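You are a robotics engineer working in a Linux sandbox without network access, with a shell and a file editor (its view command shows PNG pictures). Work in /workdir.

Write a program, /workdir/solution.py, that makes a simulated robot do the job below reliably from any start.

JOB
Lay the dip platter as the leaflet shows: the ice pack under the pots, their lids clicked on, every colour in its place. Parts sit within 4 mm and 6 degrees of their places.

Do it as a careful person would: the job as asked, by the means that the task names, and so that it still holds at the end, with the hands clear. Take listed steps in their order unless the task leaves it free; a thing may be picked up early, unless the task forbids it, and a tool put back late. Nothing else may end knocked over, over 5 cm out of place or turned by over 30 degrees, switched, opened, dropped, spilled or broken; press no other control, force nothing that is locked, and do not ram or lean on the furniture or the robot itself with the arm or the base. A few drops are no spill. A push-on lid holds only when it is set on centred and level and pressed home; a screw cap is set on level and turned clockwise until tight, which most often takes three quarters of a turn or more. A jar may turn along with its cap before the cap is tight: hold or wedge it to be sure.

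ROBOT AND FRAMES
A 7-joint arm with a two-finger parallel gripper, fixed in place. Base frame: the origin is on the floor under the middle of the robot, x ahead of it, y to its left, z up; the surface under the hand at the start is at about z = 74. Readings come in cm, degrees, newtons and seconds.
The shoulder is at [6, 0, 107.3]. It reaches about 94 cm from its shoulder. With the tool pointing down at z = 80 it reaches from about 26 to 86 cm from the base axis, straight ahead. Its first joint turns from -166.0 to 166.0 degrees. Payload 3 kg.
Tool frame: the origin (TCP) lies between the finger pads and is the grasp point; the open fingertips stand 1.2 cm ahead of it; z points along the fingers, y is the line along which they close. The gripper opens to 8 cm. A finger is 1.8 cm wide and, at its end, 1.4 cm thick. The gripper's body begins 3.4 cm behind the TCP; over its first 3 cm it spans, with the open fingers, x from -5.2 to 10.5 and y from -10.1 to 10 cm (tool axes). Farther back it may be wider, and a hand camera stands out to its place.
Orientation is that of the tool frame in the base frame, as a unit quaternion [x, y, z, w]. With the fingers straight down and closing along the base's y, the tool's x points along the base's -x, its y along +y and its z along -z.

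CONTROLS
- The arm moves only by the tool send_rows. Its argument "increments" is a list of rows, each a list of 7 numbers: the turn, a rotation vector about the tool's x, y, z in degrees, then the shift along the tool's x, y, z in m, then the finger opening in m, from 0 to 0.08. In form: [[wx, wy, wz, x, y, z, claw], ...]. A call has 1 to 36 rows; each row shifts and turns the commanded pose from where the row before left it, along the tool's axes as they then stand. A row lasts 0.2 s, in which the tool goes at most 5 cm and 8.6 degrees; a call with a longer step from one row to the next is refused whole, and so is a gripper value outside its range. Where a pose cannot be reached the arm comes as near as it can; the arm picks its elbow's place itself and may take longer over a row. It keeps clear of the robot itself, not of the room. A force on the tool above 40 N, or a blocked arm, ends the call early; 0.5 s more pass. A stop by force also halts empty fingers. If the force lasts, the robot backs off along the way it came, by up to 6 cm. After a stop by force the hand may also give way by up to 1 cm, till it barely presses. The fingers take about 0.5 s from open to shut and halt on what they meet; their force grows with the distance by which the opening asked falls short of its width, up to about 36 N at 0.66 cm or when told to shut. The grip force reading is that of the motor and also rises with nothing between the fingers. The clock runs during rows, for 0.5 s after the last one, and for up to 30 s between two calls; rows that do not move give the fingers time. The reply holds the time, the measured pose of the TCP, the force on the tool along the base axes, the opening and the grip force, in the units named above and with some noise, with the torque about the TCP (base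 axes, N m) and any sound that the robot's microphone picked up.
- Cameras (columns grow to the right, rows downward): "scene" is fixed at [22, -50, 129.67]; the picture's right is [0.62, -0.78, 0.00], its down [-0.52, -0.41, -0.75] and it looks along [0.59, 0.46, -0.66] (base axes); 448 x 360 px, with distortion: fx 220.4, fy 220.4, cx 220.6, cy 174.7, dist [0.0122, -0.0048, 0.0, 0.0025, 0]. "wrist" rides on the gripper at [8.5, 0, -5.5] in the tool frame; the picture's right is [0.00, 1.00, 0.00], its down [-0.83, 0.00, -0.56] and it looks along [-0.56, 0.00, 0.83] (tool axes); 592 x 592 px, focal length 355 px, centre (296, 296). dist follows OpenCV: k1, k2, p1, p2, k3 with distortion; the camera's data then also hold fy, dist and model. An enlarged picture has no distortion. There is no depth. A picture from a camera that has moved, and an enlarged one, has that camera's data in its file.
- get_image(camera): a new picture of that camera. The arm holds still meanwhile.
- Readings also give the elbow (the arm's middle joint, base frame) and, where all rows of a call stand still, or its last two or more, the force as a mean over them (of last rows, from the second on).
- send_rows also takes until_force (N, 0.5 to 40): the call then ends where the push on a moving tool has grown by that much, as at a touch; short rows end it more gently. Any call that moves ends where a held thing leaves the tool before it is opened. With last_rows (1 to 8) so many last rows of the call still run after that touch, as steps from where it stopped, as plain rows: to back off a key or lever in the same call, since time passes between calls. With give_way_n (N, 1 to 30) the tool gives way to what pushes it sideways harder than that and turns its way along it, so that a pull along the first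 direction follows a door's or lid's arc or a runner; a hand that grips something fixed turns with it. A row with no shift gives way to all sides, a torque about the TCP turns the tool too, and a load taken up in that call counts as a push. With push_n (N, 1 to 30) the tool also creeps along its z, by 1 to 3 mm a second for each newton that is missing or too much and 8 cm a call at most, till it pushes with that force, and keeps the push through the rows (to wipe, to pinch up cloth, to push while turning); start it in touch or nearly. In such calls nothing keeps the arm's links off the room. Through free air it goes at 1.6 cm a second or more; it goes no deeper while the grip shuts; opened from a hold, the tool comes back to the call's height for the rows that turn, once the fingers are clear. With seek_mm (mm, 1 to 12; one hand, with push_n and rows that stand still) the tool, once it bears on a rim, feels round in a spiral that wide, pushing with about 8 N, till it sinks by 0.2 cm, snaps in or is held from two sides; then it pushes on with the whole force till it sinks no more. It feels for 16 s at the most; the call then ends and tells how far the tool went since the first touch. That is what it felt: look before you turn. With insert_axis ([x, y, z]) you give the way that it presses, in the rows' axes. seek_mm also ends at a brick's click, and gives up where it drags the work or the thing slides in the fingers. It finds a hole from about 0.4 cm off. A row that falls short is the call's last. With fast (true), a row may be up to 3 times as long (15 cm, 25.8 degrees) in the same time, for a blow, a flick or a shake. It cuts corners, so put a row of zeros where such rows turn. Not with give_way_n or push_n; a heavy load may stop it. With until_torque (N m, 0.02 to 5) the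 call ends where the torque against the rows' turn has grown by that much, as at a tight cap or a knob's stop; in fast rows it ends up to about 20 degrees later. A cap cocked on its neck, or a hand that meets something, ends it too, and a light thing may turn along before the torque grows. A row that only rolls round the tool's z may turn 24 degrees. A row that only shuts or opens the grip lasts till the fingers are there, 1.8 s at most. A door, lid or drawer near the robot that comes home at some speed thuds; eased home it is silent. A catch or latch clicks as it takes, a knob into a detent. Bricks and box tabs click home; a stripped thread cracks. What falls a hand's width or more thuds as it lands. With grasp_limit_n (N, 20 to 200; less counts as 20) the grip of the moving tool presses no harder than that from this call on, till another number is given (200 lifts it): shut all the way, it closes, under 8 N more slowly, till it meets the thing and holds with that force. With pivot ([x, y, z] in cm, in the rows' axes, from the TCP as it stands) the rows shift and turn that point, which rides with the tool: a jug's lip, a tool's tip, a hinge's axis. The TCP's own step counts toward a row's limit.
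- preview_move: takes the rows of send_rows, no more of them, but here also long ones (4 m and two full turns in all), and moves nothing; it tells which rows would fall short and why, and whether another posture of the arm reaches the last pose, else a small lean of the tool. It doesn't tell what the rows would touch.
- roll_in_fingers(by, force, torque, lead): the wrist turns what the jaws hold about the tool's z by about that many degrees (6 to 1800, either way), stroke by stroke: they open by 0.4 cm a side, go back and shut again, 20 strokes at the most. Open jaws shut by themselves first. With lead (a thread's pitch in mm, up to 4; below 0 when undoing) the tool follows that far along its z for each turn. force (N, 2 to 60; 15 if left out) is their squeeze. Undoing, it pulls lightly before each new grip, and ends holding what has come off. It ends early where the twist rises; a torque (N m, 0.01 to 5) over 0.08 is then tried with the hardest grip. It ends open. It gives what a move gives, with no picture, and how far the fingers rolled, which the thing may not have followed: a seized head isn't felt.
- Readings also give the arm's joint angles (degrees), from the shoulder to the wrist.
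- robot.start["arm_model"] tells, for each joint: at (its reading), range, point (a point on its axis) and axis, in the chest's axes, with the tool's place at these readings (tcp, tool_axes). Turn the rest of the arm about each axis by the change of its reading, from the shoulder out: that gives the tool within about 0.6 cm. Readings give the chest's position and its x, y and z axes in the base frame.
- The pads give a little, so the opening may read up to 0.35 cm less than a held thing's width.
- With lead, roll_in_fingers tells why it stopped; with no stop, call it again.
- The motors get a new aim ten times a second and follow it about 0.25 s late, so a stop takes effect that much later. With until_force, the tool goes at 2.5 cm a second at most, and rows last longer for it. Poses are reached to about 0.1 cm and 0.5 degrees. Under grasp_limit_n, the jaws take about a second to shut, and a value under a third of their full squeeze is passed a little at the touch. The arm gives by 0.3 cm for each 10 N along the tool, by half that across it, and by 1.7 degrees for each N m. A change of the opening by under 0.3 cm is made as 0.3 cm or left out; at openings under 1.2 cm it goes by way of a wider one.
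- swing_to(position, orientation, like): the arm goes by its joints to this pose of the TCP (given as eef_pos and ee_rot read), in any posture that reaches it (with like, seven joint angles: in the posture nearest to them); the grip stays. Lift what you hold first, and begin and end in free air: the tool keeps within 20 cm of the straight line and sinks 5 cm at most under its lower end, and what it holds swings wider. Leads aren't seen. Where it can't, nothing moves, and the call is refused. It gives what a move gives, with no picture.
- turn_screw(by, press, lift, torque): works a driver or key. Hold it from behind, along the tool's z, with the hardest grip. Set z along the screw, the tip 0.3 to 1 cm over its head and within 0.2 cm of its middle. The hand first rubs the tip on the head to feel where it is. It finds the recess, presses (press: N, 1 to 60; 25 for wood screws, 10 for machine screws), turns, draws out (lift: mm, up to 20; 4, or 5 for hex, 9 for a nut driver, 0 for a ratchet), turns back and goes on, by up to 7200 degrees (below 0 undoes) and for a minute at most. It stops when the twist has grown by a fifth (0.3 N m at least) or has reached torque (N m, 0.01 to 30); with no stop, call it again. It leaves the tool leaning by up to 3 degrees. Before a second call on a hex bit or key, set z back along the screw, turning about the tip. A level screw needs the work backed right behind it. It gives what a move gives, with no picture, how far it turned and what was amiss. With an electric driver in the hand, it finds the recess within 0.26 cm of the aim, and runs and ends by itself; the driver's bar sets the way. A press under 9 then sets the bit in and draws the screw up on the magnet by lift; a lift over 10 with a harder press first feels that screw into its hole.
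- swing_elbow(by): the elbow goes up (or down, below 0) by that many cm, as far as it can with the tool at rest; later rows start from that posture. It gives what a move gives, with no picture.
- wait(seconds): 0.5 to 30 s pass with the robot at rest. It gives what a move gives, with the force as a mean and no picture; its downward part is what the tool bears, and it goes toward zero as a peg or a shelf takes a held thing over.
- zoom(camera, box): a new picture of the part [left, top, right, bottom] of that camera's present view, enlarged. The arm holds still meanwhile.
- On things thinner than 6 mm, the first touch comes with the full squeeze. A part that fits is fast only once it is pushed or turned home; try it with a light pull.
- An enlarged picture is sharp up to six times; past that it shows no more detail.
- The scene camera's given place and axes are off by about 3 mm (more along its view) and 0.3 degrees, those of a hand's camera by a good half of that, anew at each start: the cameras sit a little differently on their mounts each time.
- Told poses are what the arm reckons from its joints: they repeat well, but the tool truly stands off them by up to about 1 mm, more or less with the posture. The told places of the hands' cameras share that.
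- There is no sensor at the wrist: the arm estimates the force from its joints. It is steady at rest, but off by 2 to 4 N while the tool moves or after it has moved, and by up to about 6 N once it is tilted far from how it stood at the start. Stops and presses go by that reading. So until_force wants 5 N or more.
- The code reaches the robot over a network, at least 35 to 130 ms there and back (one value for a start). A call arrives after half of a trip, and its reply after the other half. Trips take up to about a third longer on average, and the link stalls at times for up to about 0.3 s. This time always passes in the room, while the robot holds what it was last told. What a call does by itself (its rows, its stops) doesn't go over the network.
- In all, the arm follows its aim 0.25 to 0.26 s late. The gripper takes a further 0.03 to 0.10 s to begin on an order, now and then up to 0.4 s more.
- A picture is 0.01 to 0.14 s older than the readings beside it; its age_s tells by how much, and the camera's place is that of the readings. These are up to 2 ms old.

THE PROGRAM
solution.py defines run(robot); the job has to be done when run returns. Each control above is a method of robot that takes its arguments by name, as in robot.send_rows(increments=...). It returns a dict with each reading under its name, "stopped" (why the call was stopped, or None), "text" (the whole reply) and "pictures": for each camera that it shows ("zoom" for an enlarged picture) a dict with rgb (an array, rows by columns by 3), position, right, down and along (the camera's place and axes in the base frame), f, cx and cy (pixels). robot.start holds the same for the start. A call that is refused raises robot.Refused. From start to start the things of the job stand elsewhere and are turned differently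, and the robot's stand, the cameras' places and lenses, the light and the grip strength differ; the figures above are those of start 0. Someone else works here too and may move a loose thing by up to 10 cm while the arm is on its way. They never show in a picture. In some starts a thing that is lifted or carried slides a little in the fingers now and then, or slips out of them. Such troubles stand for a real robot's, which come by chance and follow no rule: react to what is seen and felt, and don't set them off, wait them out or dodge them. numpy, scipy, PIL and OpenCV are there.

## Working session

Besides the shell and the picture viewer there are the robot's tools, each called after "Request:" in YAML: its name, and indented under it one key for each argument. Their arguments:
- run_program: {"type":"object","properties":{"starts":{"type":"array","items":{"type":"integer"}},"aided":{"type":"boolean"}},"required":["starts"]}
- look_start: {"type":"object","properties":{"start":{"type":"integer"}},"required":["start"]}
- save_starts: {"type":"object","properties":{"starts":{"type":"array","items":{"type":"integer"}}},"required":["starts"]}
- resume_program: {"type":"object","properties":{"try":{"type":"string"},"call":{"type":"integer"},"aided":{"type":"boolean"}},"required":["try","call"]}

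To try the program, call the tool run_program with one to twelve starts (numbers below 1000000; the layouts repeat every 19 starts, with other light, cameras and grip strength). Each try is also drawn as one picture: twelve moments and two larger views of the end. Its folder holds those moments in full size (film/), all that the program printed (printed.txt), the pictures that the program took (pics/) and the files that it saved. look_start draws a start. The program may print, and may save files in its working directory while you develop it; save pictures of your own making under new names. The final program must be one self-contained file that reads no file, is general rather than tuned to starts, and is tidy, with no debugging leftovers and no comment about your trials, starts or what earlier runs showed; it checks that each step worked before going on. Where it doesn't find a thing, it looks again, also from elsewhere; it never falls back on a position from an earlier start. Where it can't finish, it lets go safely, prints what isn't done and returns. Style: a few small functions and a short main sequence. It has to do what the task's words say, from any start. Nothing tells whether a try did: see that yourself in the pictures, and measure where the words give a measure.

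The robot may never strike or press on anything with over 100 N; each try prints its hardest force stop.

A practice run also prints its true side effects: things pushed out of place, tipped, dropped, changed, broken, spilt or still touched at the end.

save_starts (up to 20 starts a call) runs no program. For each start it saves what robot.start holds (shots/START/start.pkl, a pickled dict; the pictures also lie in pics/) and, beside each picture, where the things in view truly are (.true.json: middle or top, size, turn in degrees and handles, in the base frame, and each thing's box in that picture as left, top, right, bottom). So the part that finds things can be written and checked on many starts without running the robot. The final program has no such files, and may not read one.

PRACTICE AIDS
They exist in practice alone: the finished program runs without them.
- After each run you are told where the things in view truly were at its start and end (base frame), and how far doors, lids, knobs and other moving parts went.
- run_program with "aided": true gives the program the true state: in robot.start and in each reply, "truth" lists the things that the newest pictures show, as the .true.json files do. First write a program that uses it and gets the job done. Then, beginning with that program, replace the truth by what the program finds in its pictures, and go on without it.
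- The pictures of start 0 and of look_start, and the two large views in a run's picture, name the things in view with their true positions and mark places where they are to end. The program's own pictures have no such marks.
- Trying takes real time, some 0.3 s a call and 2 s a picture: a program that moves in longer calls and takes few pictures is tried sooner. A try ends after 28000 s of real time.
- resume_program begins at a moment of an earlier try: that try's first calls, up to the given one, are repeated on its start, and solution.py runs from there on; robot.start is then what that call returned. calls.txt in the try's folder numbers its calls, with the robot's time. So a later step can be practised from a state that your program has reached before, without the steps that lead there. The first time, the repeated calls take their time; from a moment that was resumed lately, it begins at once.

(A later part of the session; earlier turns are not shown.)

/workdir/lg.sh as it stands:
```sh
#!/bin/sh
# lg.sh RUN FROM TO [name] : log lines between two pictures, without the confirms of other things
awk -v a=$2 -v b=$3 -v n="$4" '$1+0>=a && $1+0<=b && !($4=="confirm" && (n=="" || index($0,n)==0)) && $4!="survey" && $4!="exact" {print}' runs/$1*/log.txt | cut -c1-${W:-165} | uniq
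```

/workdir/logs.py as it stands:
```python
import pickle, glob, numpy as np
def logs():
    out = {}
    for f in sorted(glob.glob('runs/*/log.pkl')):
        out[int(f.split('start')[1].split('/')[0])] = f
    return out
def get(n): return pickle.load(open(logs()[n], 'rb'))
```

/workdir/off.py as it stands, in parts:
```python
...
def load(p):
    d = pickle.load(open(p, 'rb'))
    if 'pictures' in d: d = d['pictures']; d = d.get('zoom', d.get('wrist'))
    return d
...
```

Request:
run_program:
  starts: [130,131,132,133,134,135]
  aided: true

```text
start 130: the program ran to its end; ended at 2381 s after 1423 calls; force stops 0; side effects: none; picture: runs/050_start130/film.png
truly, at the start (base frame, cm): bamboo platter middle [68.1, 15.5, 76.4], turned -90.0 degrees; ice pack middle [66.7, 46.0, 75.7], turned -90.0 degrees; pot holder middle [75.5, 46.0, 77.2], turned -90.0 degrees; blue dip pot middle [75.9, -5.0, 77.4], turned -90.0 degrees; green dip pot middle [79.3, -11.5, 77.4], turned -176.0 degrees; red dip pot middle [81.9, -22.1, 77.0], turned 123.0 degrees; dip spoon middle [76.1, -26.5, 80.4], turned -90.0 degrees; dip spoon middle [68.6, -26.5, 80.4], turned -90.0 degrees; white divider middle [60.5, 52.5, 76.2], turned -90.0 degrees; white divider middle [60.5, 39.5, 76.2], turned -90.0 degrees; white divider middle [56.5, 52.5, 76.2], turned -90.0 degrees; white divider middle [56.5, 39.5, 76.2], turned -90.0 degrees; carrot bundle middle [43.9, -21.2, 75.7], turned -148.0 degrees; cucumber bundle middle [58.7, -26.0, 76.5], turned -90.0 degrees; red pepper bundle middle [48.2, -11.8, 75.7], turned 77.0 degrees; white radish bundle middle [58.7, -4.0, 76.5], turned -90.0 degrees
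truly, at the end (base frame, cm): bamboo platter middle [68.1, 15.5, 76.4], turned -90.0 degrees; pot holder middle [73.3, 15.5, 79.4], turned -90.0 degrees; green dip pot middle [73.5, 24.5, 79.2], turned -169.0 degrees; dip spoon middle [73.4, 19.8, 82.2], turned -90.0 degrees; white divider middle [63.6, 23.4, 76.2], turned 180.0 degrees; white divider middle [52.9, 30.9, 74.2], turned 165.0 degrees; carrot bundle middle [43.9, -21.2, 75.7], turned -148.0 degrees; cucumber bundle middle [58.7, -26.0, 76.6], turned -90.0 degrees; red pepper bundle middle [48.2, -11.8, 75.7], turned 77.0 degrees; white radish bundle middle [58.7, -4.0, 76.6], turned -90.0 degrees; baby corn bundle middle [58.7, -20.5, 76.6], turned -90.0 degrees; clear pot lid middle [73.4, 24.5, 82.5], turned -124.0 degrees; platter parts board middle [67.3, 46.0, 74.9], turned -90.0 degrees; platter leaflet middle [92.3, 15.3, 87.3], turned -89.0 degrees
lid: the fingers did not close on it
lid: dropped on purpose
lid: it does not go in
lid: it does not go in
lid: it does not go in
lid: it does not go in
lid: it does not go in
lid: it does not go in
lid: it does not go in
lid: it did not click on
FAILED too many recoveries
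divider: dropped on purpose
divider: the arm fell short
untangle True [38.1, 46.8, -12.3, 83.4, -161.8, -32.8, 7.6]
untangle True [38.4, 43.0, -12.2, 86.8, -163.1, -32.7, 14.3]
untangle True [40.0, 40.3, -14.3, 90.1, -161.1, -32.7, 18.5]
FAILED the divider could not be put down
untangle True [40.1, 38.6, -13.7, 91.9, -163.2, -33.0, 26.5]
Not finished: the divider could not be put down. Not laid: lid, divider, carrot bundle, cucumber bundle, pepper bundle, radish bundle, corn bundle.
pics 216 calls 1423 real 3166

start 131: the program ran to its end; ended at 1774 s after 1011 calls; force stops 0; side effects: none; picture: runs/050_start131/film.png
truly, at the start (base frame, cm): bamboo platter middle [68.1, 15.5, 76.4], turned -90.0 degrees; ice pack middle [66.7, 46.0, 75.7], turned -90.0 degrees; pot holder middle [75.5, 46.0, 77.2], turned -90.0 degrees; blue dip pot middle [75.9, -5.0, 77.4], turned -90.0 degrees; green dip pot middle [79.7, -15.3, 77.4], turned -161.0 degrees; red dip pot middle [82.1, -22.5, 77.0], turned 164.0 degrees; dip spoon middle [76.1, -26.5, 80.4], turned -90.0 degrees; dip spoon middle [68.6, -26.5, 80.4], turned -90.0 degrees; white divider middle [60.5, 52.5, 76.2], turned -90.0 degrees; white divider middle [60.5, 39.5, 76.2], turned -90.0 degrees; white divider middle [56.5, 52.5, 76.2], turned -90.0 degrees; white divider middle [56.5, 39.5, 76.2], turned -90.0 degrees; carrot bundle middle [58.7, -15.0, 76.5], turned -90.0 degrees; cucumber bundle middle [36.1, -14.3, 75.7], turned 64.0 degrees; red pepper bundle middle [58.7, -9.5, 76.5], turned -90.0 degrees; white radish bundle middle [58.7, -4.0, 76.5], turned -90.0 degrees
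truly, at the end (base frame, cm): bamboo platter middle [68.1, 15.5, 76.4], turned -90.0 degrees; pot holder middle [73.0, 15.5, 79.4], turned -90.0 degrees; blue dip pot middle [73.0, 15.6, 79.2], turned -80.0 degrees; green dip pot middle [73.0, 24.4, 79.2], turned -139.0 degrees; red dip pot middle [73.2, 6.7, 79.2], turned 148.0 degrees; dip spoon middle [73.0, 11.1, 82.2], turned -90.0 degrees; dip spoon middle [73.0, 19.9, 82.2], turned -90.0 degrees; white divider middle [63.5, 23.5, 76.2], turned 180.0 degrees; white divider middle [63.5, 18.1, 76.2], turned 180.0 degrees; white divider middle [63.6, 7.6, 76.2], turned 0.0 degrees; white divider middle [63.4, 12.9, 76.2], turned 180.0 degrees; carrot bundle middle [63.5, 26.0, 76.5], turned -180.0 degrees; cucumber bundle middle [63.7, 20.9, 76.6], turned 90.0 degrees; red pepper bundle middle [63.3, 15.8, 76.6], turned 95.0 degrees; white radish bundle middle [63.5, 10.2, 76.6], turned -90.0 degrees; baby corn bundle middle [63.5, 4.9, 76.6], turned -88.0 degrees
red pot: the fingers did not close on it
lid: dropped on purpose
lid: dropped on purpose
divider: dropped on purpose
divider: dropped on purpose
untangle False [131.5, 66.3, -74.2, 145.8, 25.6, 29.8, 82.2]
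pepper bundle: dropped on purpose
carrot bundle: dropped on purpose
The platter is laid.
pics 181 calls 1011 real 2380

start 132: the program ran to its end; ended at 1915 s after 1195 calls; force stops 1, the hardest at 40 N; side effects: none; picture: runs/050_start132/film.png
truly, at the start (base frame, cm): bamboo platter middle [68.1, 10.5, 76.4], turned -90.0 degrees; ice pack middle [66.7, 41.0, 75.7], turned -90.0 degrees; pot holder middle [75.5, 41.0, 77.2], turned -90.0 degrees; blue dip pot middle [75.9, -10.0, 77.4], turned -90.0 degrees; green dip pot middle [81.2, -18.7, 77.2], turned -83.0 degrees; red dip pot middle [79.4, -26.0, 77.4], turned -101.0 degrees; dip spoon middle [76.1, -31.5, 80.4], turned -90.0 degrees; dip spoon middle [68.6, -31.5, 80.4], turned -90.0 degrees; white divider middle [60.5, 47.5, 76.2], turned -90.0 degrees; white divider middle [60.5, 34.5, 76.2], turned -90.0 degrees; white divider middle [56.5, 47.5, 76.2], turned -90.0 degrees; white divider middle [56.5, 34.5, 76.2], turned -90.0 degrees; carrot bundle middle [58.7, -20.0, 76.5], turned -90.0 degrees; cucumber bundle middle [54.7, -32.5, 76.5], turned 155.0 degrees; red pepper bundle middle [58.7, -14.5, 76.5], turned -90.0 degrees; white radish bundle middle [58.7, -9.0, 76.5], turned -90.0 degrees
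truly, at the end (base frame, cm): bamboo platter middle [68.1, 10.5, 76.4], turned -90.0 degrees; pot holder middle [73.2, 10.6, 79.4], turned -90.0 degrees; blue dip pot middle [73.0, 10.5, 79.2], turned -84.0 degrees; green dip pot middle [73.0, 19.4, 79.2], turned -133.0 degrees; red dip pot middle [73.4, 2.0, 79.2], turned 34.0 degrees; dip spoon middle [76.1, -31.5, 80.4], turned -90.0 degrees; dip spoon middle [68.6, -31.5, 80.4], turned -90.0 degrees; white divider middle [60.5, 34.5, 76.2], turned -90.0 degrees; white divider middle [56.5, 34.5, 76.2], turned -90.0 degrees; carrot bundle middle [58.7, -20.0, 76.5], turned -90.0 degrees; cucumber bundle middle [54.7, -32.5, 76.5], turned 155.0 degrees; red pepper bundle middle [58.7, -14.5, 76.6], turned -90.0 degrees; white radish bundle middle [58.7, -9.0, 76.6], turned -90.0 degrees; baby corn bundle middle [58.7, -25.5, 76.6], turned -90.0 degrees; clear pot lid middle [67.6, -10.0, 75.5], turned -90.0 degrees; clear pot lid middle [48.1, 13.4, 74.7], turned 117.0 degrees
lid: dropped on purpose
lid: it does not go in
lid: it does not go in
lid: it does not go in
lid: it does not go in
lid: it does not go in
lid: it does not go in
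lid: it does not go in
lid: it does not go in
lid: it does not go in
FAILED too many recoveries
Not finished: too many recoveries. Not laid: lid, lid, lid, spoon, spoon, divider, divider, divider, divider, carrot bundle, cucumber bundle, pepper bundle, radish bundle, corn bundle.
pics 177 calls 1195 real 2771

start 133: the program ran to its end; ended at 2919 s after 1443 calls; force stops 0; side effects: none; picture: runs/050_start133/film.png
truly, at the start (base frame, cm): bamboo platter middle [67.8, 5.4, 76.4], turned -90.0 degrees; ice pack middle [66.7, 36.0, 75.7], turned -90.0 degrees; pot holder middle [75.5, 36.0, 77.2], turned -90.0 degrees; blue dip pot middle [75.9, -15.0, 77.4], turned -90.0 degrees; green dip pot middle [75.9, -22.5, 77.4], turned -90.0 degrees; red dip pot middle [79.5, -29.1, 77.4], turned 174.0 degrees; dip spoon middle [76.1, -36.5, 80.4], turned -90.0 degrees; dip spoon middle [68.6, -36.5, 80.4], turned -90.0 degrees; white divider middle [60.5, 42.5, 76.2], turned -90.0 degrees; white divider middle [60.5, 29.5, 76.2], turned -90.0 degrees; white divider middle [56.5, 42.5, 76.2], turned -90.0 degrees; white divider middle [56.5, 29.5, 76.2], turned -90.0 degrees; carrot bundle middle [58.7, -25.0, 76.5], turned -90.0 degrees; cucumber bundle middle [46.6, -31.8, 75.7], turned 118.0 degrees; red pepper bundle middle [58.7, -19.5, 76.5], turned -90.0 degrees; white radish bundle middle [58.7, -14.0, 76.5], turned -90.0 degrees
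truly, at the end (base frame, cm): bamboo platter middle [67.8, 5.4, 76.4], turned -90.0 degrees; pot holder middle [72.7, 5.5, 79.4], turned -90.0 degrees; blue dip pot middle [72.6, 5.4, 79.2], turned -80.0 degrees; green dip pot middle [72.7, 14.2, 79.2], turned -81.0 degrees; red dip pot middle [72.9, -3.4, 79.2], turned 170.0 degrees; dip spoon middle [72.7, 1.1, 82.2], turned -90.0 degrees; dip spoon middle [72.7, 9.9, 82.2], turned -90.0 degrees; white divider middle [63.0, 13.3, 76.2], turned -180.0 degrees; white divider middle [63.1, 8.1, 76.2], turned 0.0 degrees; white divider middle [63.3, -2.5, 76.2], turned -180.0 degrees; white divider middle [63.3, 2.8, 76.2], turned -180.0 degrees; carrot bundle middle [63.2, 16.0, 76.5], turned -90.0 degrees; cucumber bundle middle [63.1, 10.7, 76.5], turned 91.0 degrees; red pepper bundle middle [63.2, 5.3, 76.5], turned -89.0 degrees; white radish bundle middle [63.2, 0.1, 76.6], turned -90.0 degrees; baby corn bundle middle [63.3, -5.2, 76.6], turned -90.0 degrees
blue pot: it slipped out of the fingers
divider: dropped on purpose
divider: it slipped out of the fingers
divider: dropped on purpose
divider: the arm fell short
untangle True [-36.8, 98.3, 89.4, 148.7, -130.4, 128.1, 118.9]
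untangle False [-152.1, -29.7, 149.7, 139.8, -25.7, -26.4, 32.1]
divider: no grasp is free
divider: no grasp is free
divider: no grasp is free
divider: no grasp is free
divider: no grasp is free
divider: no grasp is free
divider: no grasp was free, so it was drawn aside
divider: dropped on purpose
divider: no grasp was free, so it was drawn aside
untangle False [125.9, 46.1, -62.6, 153.5, 17.6, -12.3, 59.3]
carrot bundle: dropped on purpose
The platter is laid.
pics 271 calls 1442 real 3893

start 134: the program ran to its end; ended at 2076 s after 1255 calls; force stops 0; side effects: none; picture: runs/050_start134/film.png
truly, at the start (base frame, cm): bamboo platter middle [68.1, 5.5, 76.4], turned -90.0 degrees; ice pack middle [66.7, 36.0, 75.7], turned -90.0 degrees; pot holder middle [75.5, 36.0, 77.2], turned -90.0 degrees; blue dip pot middle [75.8, -13.0, 77.4], turned -176.0 degrees; green dip pot middle [75.8, -20.6, 77.4], turned -91.0 degrees; red dip pot middle [75.9, -30.0, 77.4], turned -90.0 degrees; dip spoon middle [76.1, -36.5, 80.4], turned -90.0 degrees; dip spoon middle [68.6, -36.5, 80.4], turned -90.0 degrees; white divider middle [60.5, 42.5, 76.2], turned -90.0 degrees; white divider middle [60.5, 29.5, 76.2], turned -90.0 degrees; white divider middle [56.5, 42.5, 76.2], turned -90.0 degrees; white divider middle [56.5, 29.5, 76.2], turned -90.0 degrees; carrot bundle middle [57.5, -37.1, 76.5], turned 22.0 degrees; cucumber bundle middle [39.8, -28.3, 75.7], turned -15.0 degrees; red pepper bundle middle [60.7, -24.9, 76.5], turned 2.0 degrees; white radish bundle middle [58.7, -14.0, 76.5], turned -90.0 degrees
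truly, at the end (base frame, cm): 
lid: dropped on purpose
lid: it did not click on
lid: it does not go in
lid: it does not go in
lid: it does not go in
lid: it does not go in
lid: it does not go in
lid: it does not go in
lid: it does not go in
lid: it does not go in
FAILED too many recoveries
Not finished: too many recoveries. Not laid: lid, spoon, spoon, divider, divider, divider, divider, carrot bundle, cucumber bundle, pepper bundle, radish bundle, corn bundle.
pics 182 calls 1255 real 2990

start 135: the program ran to its end; ended at 1556 s after 924 calls; force stops 0; side effects: none; picture: runs/050_start135/film.png
truly, at the start (base frame, cm): bamboo platter middle [68.1, 10.5, 76.4], turned -90.0 degrees; ice pack middle [66.7, 41.0, 75.7], turned -90.0 degrees; pot holder middle [75.5, 41.0, 77.2], turned -90.0 degrees; blue dip pot middle [75.9, -10.0, 77.4], turned -90.0 degrees; green dip pot middle [75.9, -17.5, 77.4], turned -90.0 degrees; red dip pot middle [75.9, -25.0, 77.4], turned -90.0 degrees; dip spoon middle [76.1, -31.5, 80.4], turned -90.0 degrees; dip spoon middle [68.6, -31.5, 80.4], turned -90.0 degrees; white divider middle [60.5, 47.5, 76.2], turned -90.0 degrees; white divider middle [60.5, 34.5, 76.2], turned -90.0 degrees; white divider middle [56.5, 47.5, 76.2], turned -90.0 degrees; white divider middle [56.5, 34.5, 76.2], turned -90.0 degrees; carrot bundle middle [49.4, -29.8, 75.7], turned -168.0 degrees; cucumber bundle middle [58.9, -32.9, 76.5], turned 6.0 degrees; red pepper bundle middle [58.7, -14.5, 76.5], turned -90.0 degrees; white radish bundle middle [58.7, -9.0, 76.5], turned -90.0 degrees
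truly, at the end (base frame, cm): 
lid: dropped on purpose
lid: it did not click on
lid: it did not click on
lid: it does not go in
lid: it slipped out of the fingers
lid: it did not click on
lid: it does not go in
Not finished: row 1 steps farther than a row can; nothing moved. Not laid: lid, lid, spoon, spoon, divider, divider, divider, divider, carrot bundle, cucumber bundle, pepper bundle, radish bundle, corn bundle.
pics 141 calls 923 real 2248
```

```bash
cd /workdir && for s in 130 132 134 135; do echo == $s; n=$(grep -m1 "DROP lid" runs/050_start$s/log.txt | awk '{print $1}'); W=175 ./lg.sh 050_start$s $n $((n+16)) lid | head -24; done
```

```text
== 130
 51 c315 t564 DROP lid [ 2.53 -7.88 11.44]
 51 c315 t564   !! travel dropped on purpose
 51 c315 t564   !! put_down dropped on purpose
 51 c315 t564 recover
 57 c342 t603 search lid True [0.16, 0.08, 0.79, 0.81, 0.81, 0.79] [  1.22 -17.33   0.8 ] 
 59 c350 t626 confirm lid True [0.75, 0.75, 0.71] [  1.08 -17.45   0.8 ]  
 59 c350 t626 confirm lid True [0.75, 0.74, 0.61] [ 5.26 -8.76  6.8 ]  off 0.32 0.4
 59 c350 t626 confirm lid True [0.8, 0.79, 0.68] [ 5.27 -0.02  7.  ]  off 0.25 0.0
 59 c350 t626 plan lid  pick [77. -0.  0.] put [0. 0. 0.] open 7.5
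 61 c358 t645 confirm lid True [0.81, 0.81, 0.74] [  1.18 -17.35   0.8 ]  
 61 c358 t645 plan lid  pick [77. -0. -0.] put [0. 0. 0.] open 7.5
 61 c361 t655   lower (np.float64(3.0), 0.4) left 0.03 F [ 1.1 -1.9 -0.5]
 63 c369 t666   inhand [0.38, 0.81, 0.72, 0.75, 0.77, 0.78]  w 5.46 
 63 c369 t666   base True q 0.91 vis 0.59 [5.01 8.68 2.56] ERR [ 0.03 -0.08 -0.01] yaw 77.2 tilt 0/0
 63 c373 t672     send_rows stopped in row 6: the force on the tool changed by None F [0.3, -0.3, -1.1] w 5.46 [4.5  8.69 9.34]
 63 c373 t672   lower (1.1, 0.2) left 0.36 F [ 0.3 -0.3 -1.1]
 63 c377 t677     send_rows stopped in row 4: the force on the tool changed by None F [1.6, 0.0, -1.7] w 5.46 [4.95 8.6  9.17]
 63 c377 t677   lower (np.float64(0.8759265841877294), 0.2) left 0.88 F [ 1.6  0.  -1.7]
 63 c377 t677   go_in 0.8759265841877237 dz 0.78
 64 c382 t682   inhand [0.38, 0.81, 0.72, 0.79, 0.79, 0.8]  w 5.46 
 64 c382 t682   base True q 0.88 vis 0.57 [4.92 8.72 2.56] ERR [ 0.04 -0.04 -0.01] yaw 78.2 tilt 0/0
 64 c386 t688   lower (1.1, 0.2) left 0.38 F [0.9 1.6 2.4]
 64 c388 t691     send_rows stopped in row 5: the force on the tool changed by None F [0.9, 0.8, -2.2] w 5.46 [5.43 8.68 9.19]
 64 c390 t693     send_rows stopped in row 4: the force on the tool changed by None F [-1.0, -1.2, 0.0] w 5.44 [5.08 8.64 9.19]
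== 132
 33 c186 t336 DROP lid [ 4.97 -8.74 12.63]
 33 c186 t336   !! travel dropped on purpose
 33 c186 t336   !! put_down dropped on purpose
 33 c186 t336 recover
 39 c213 t374 search lid True [0.11, 0.27, 0.79, 0.77, 0.78, 0.78, 0.76] [  4.47 -16.91   0.8 ] 
 41 c221 t403 confirm lid True [0.7, 0.78, 0.7] [  4.38 -16.93   0.8 ]  
 41 c221 t403 confirm lid True [0.85, 0.85, 0.85] [ -0.57 -35.49   0.8 ]  
 41 c221 t403 confirm lid True [0.79, 0.79, 0.74] [ -0.53 -20.51   0.79]  
 41 c221 t403 plan lid  pick [84.  0.  0.] put [ 1. -0. -0.] open 7.5
 43 c229 t424 confirm lid True [0.83, 0.85, 0.67] [  4.46 -16.89   1.02]  
 43 c229 t424 plan lid  pick [84. -0. -1.] put [ 1. -0. -0.] open 7.5
 43 c233 t435   lower (np.float64(3.0), 0.4) left 0.10 F [ 0.7 -0.2  1.3]
 45 c241 t446   inhand [0.32, 0.84, 0.71, 0.78, 0.81, 0.85]  w 5.42 
 45 c241 t446   base True q 0.91 vis 0.57 [ 5.01 -8.72  2.55] ERR [ 0.    0.02 -0.07] yaw 58.5 tilt 0/0
 45 c245 t452     send_rows stopped in row 6: the force on the tool changed by None F [1.2, 0.2, -0.1] w 5.42 [ 4.45 -8.75  9.4 ]
 45 c245 t452   lower (1.1, 0.2) left 0.39 F [ 1.2  0.2 -0.1]
 45 c247 t455     send_rows stopped in row 5: the force on the tool changed by None F [0.9, -0.6, 3.8] w 5.4 [ 5.16 -8.81  9.4 ]
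 45 c249 t457     send_rows stopped in row 3: the force on the tool changed by None F [-0.2, 0.4, 3.1] w 5.4 [ 4.9  -8.69  9.46]
 45 c249 t457   lower (np.float64(1.1207408868806739), 0.2) left 1.07 F [-0.2  0.4  3.1]
 45 c249 t457   go_in 1.070740886880671 dz 0.97
 46 c254 t462   inhand [0.35, 0.84, 0.71, 0.77, 0.76, 0.81]  w 5.4 
 46 c254 t462   base True q 0.91 vis 0.58 [ 4.94 -8.6   2.55] ERR [ 0.03  0.04 -0.07] yaw 58.5 tilt 0/0
 46 c258 t468     send_rows stopped in row 6: the force on the tool changed by None F [1.8, 0.3, 1.1] w 5.4 [ 4.17 -8.63  9.65]
 46 c258 t468   lower (1.1, 0.2) left 0.62 F [1.8 0.3 1.1]
== 134
 41 c262 t454 DROP lid [ 3.66  2.17 11.95]
 41 c262 t454   !! travel dropped on purpose
 41 c262 t454   !! put_down dropped on purpose
 41 c262 t454 recover
 47 c289 t492 search lid True [0.39, 0.41, 0.55, 0.48, 0.39, 0.38, 0.39, 0.61] [-0.75 -3.77  3.04] 
 49 c297 t521 confirm lid True [0.64, 0.65] [-1.03 -3.85  2.9 ]  
 49 c297 t521 confirm lid True [0.64, 0.64, 0.55] [ 4.88 -8.8   6.98]  off 0.28 0.0
 49 c297 t521 confirm lid True [0.74, 0.74, 0.7] [4.91 0.03 7.02]  off 0.06 0.0
 49 c297 t521 plan lid  pick [ -6.   2. -24.] put [ 45. -16.  16.] open 7.5
 51 c305 t542 confirm lid True [0.7, 0.7] [-0.64 -3.77  2.72]  
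 51 c305 t542 plan lid  pick [ -3.   6. -26.] put [ 45. -16.  16.] open 7.5
 51 c309 t552   lower (np.float64(3.0), 0.4) left 0.02 F [-1.1 -0.3  0.2]
 53 c317 t562   inhand [0.25, 0.45, 0.22, 0.54, 0.39, 0.58] SLID [ 0.    0.    0.15 -0.   -0.   -0.  ] w 5.43 
 53 c317 t562   base True q 0.81 vis 0.34 [4.9  8.85 2.57] ERR [-0.05 -0.05  0.02] yaw 1.2 tilt 0/0
 53 c321 t568   lower (1.1, 0.2) left 0.08 F [0.  0.5 2.5]
 53 c322 t570     send_rows stopped in row 3: the force on the tool changed by None F [0.0, -0.4, 0.0] w 5.43 [4.87 8.84 9.61]
 53 c325 t573   lower (np.float64(0.3404653106659822), 0.2) left 0.32 F [-0.7  1.5  6.8]
 53 c325 t573   go_in 0.3204653106659805 dz 0.22
 54 c329 t578 confirm lid True [0.81, 0.81, 0.7] [4.71 8.63 7.03]  off 0.29 0.0
 54 c329 t578   base True q 0.70 vis 0.00 [4.9  8.85 2.57] ERR [-0.15 -0.05  0.02] yaw -0.8 tilt 0/0
 54 c329 t578 CHECK lid off 0.29 0.0
 54 c329 t578 press_on
 54 c335 t589     send_rows stopped in row 9: the force on the tool changed by None F [-0.6, -0.7, 1.0] w 1.0 [4.77 8.65 9.56]
 54 c335 t589   lower (1.6, 0.2) left 0.65 F [-0.6 -0.7  1. ]
== 135
 37 c223 t400 DROP lid [ 4.18 -3.8  12.48]
 37 c223 t400   !! travel dropped on purpose
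 37 c223 t400   !! put_down dropped on purpose
 37 c223 t400 recover
 43 c250 t437 search lid True [0.36, 0.45, 0.52, 0.53, 0.55, 0.5, 0.46, 0.55] [-1.22 -8.89  2.98] 
 45 c258 t467 confirm lid True [0.73, 0.73] [-1.34 -8.89  3.32]  
 45 c258 t467 confirm lid True [0.65, 0.65, 0.56] [ 4.94 -8.49  7.03]  off 0.10 0.0
 45 c258 t467 confirm lid True [0.84, 0.84, 0.84] [ -0.61 -35.45   0.8 ]  
 45 c258 t467 plan lid  pick [  2.  -3. -29.] put [ 60. -26.  15.] open 7.5
 47 c266 t489 confirm lid True [0.68, 0.67] [-1.3  -8.86  3.16]  
 47 c266 t489 plan lid  pick [  4.  -5. -28.] put [ 60. -26.  15.] open 7.5
 47 c270 t500   lower (np.float64(3.0), 0.4) left 0.04 F [-0.9  2.4  0.8]
 49 c278 t510   inhand [0.21, 0.81, 0.77, 0.7, 0.72, 0.73]  w 5.47 
 49 c278 t510   base True q 0.73 vis 0.15 [4.93 0.09 2.6 ] ERR [-0.1   0.09  0.04] yaw -13.1 tilt 0/0
 49 c282 t517     send_rows stopped in row 5: the force on the tool changed by None F [-1.8, 1.7, 1.6] w 5.47 [ 4.89 -0.06  9.6 ]
 49 c282 t517   lower (1.1, 0.2) left 0.69 F [-1.8  1.7  1.6]
 49 c286 t521     send_rows stopped in row 3: the force on the tool changed by None F [-0.6, 3.0, 0.8] w 5.47 [5.08 0.36 9.35]
 49 c286 t521   lower (np.float64(1.1623442785963136), 0.2) left 1.14 F [-0.6  3.   0.8]
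 49 c286 t521   go_in 1.1423442785963118 dz 1.04
 50 c291 t526   inhand [0.3, 0.8, 0.62, 0.69, 0.75, 0.78]  w 5.47 
 50 c291 t526   base True q 0.78 vis 0.05 [4.93 0.09 2.6 ] ERR [-0.    0.29  0.04] yaw -13.1 tilt 0/0
 50 c295 t532   lower (1.1, 0.2) left 0.35 F [-0.7  1.8  3. ]
 50 c297 t535     send_rows stopped in row 4: the force on the tool changed by None F [-0.9, -0.1, 3.3] w 5.47 [5.44 0.36 9.34]
 50 c299 t537     send_rows stopped in row 4: the force on the tool changed by None F [-0.3, 2.4, 0.0] w 5.47 [5.13 0.23 9.32]
```

```bash
cd /workdir && cp final_v2.py solution.py && cat dev.py && cat > mont2.py <<'E'
import sys,pickle,cv2,numpy as np
size=int(sys.argv[1]); ims=[]
for a in sys.argv[2:]:
    run,ns=a.split(':')
    for n in ns.split(','):
        d=pickle.load(open(f'runs/{run}/v{int(n):03d}.pkl','rb')); im=cv2.imdecode(d['jpg'],1)[...,::-1].copy()
        im=cv2.resize(im,(size,size),interpolation=cv2.INTER_AREA); cv2.putText(im,run[-3:]+':'+n,(3,14),0,0.5,(0,0,255),2); ims.append(im)
n=1600//size
while len(ims)%n: ims.append(0*ims[0])
cv2.imwrite('view/m.png',np.vstack([np.hstack(ims[i:i+n]) for i in range(0,len(ims),n)]))
E
python mont2.py 400 050_start130:58,59,61,63 050_start132:40,41,43,45 050_start134:48,49,51,53 050_start135:44,45,47,49
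```

```text
import glob, pickle, json, time, sys, os
for f in sorted(glob.glob('/workdir/src/[0-9]*.py')): exec(compile(open(f).read(), f, 'exec'))
from PIL import Image
from logs import get
np.set_printoptions(precision=2, suppress=True, linewidth=170)
CAM = pose((8.5,0,-5.5), np.array([[0,1,0],[-0.8267,0,-0.5626],[-0.5626,0,0.8267]]).T)
def overlay(view, things, others=(), scale=2):
    im = cv2.resize(np.clip(view.rgb,0,255).astype(np.uint8), None, fx=scale, fy=scale, interpolation=cv2.INTER_CUBIC)
    for t in things:
        eye = carry(inv(t.pose), view.camera[:3,3]); p, w, ok, _ = t.shape.outline(eye)
        ok &= ~t.shape.hides(eye, p, -0.05); P = carry(t.pose, p[ok])
        P = P[~view.hidden(P, [o for o in list(things)+list(others) if o is not t] + [view.hand]*(t.name!='fingers'))]
        for a in view.project(P):
            if abs(a).max() < 3000: cv2.circle(im, tuple(np.round(((a+.5)*scale-.5)*16).astype(int)), 20, (255,0,255), -1, cv2.LINE_AA, 4)
    return im
def sheet(ims, cols=2, out='view/m.png'):
    h, w = ims[0].shape[:2]; W = np.zeros((h*((len(ims)+cols-1)//cols), w*cols, 3), np.uint8)
    for i, im in enumerate(ims): W[i//cols*h:i//cols*h+h, i%cols*w:i%cols*w+w] = im
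    Image.fromarray(W).save(out)
def truth(layout):
    T = []
    for f in ('scene', 'wrist'):
        for t in json.load(open(f'/workdir/shots/{layout}/pics/000_{f}.true.json'))['things']:
            if not any(t['name']==u['name'] and t['centre']==u['centre'] for u in T): T.append(t)
    return T
def start_of(layout): return pickle.load(open(f'/workdir/shots/{layout}/start.pkl','rb'))
def reading(s): return pose(s['eef_pos'], Rotation.from_quat(s['ee_rot']).as_matrix())
def tpose(t): return flat(t['centre'][0], t['centre'][1], t['foot_top_z'][0], t['yaw']+90)
def load_v(run, n):
    d = pickle.load(open(glob.glob(f'/workdir/runs/{run}*')[0] + '/v%03d.pkl' % n, 'rb')); pic = dict(d['pic'], rgb=cv2.imdecode(d['jpg'], 1))
    cam = camera_of(pic); v = View(pic, cam @ d['fix'], cam @ inv(d['mount']), d['width'], d['gain']); tb = Table()
    for t, p, (b, pl) in zip(tb.things, d['poses'], d['places']):
        t.pose, t.place = p, pl; t.base = None if b is None else tb.things[b]
    return v, tb, d
def crop(v, point, half, size=400, im=None, scale=1):
    c = v.project(np.array(point, float)); im = np.clip(v.rgb, 0, 255).astype(np.uint8) if im is None else im
    k = size / (2 * half); M = np.array([[k / scale, 0, size / 2 - k * c[0]], [0, k / scale, size / 2 - k * c[1]]])
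    return cv2.warpAffine(im, M, (size, size), flags=cv2.INTER_CUBIC)
```

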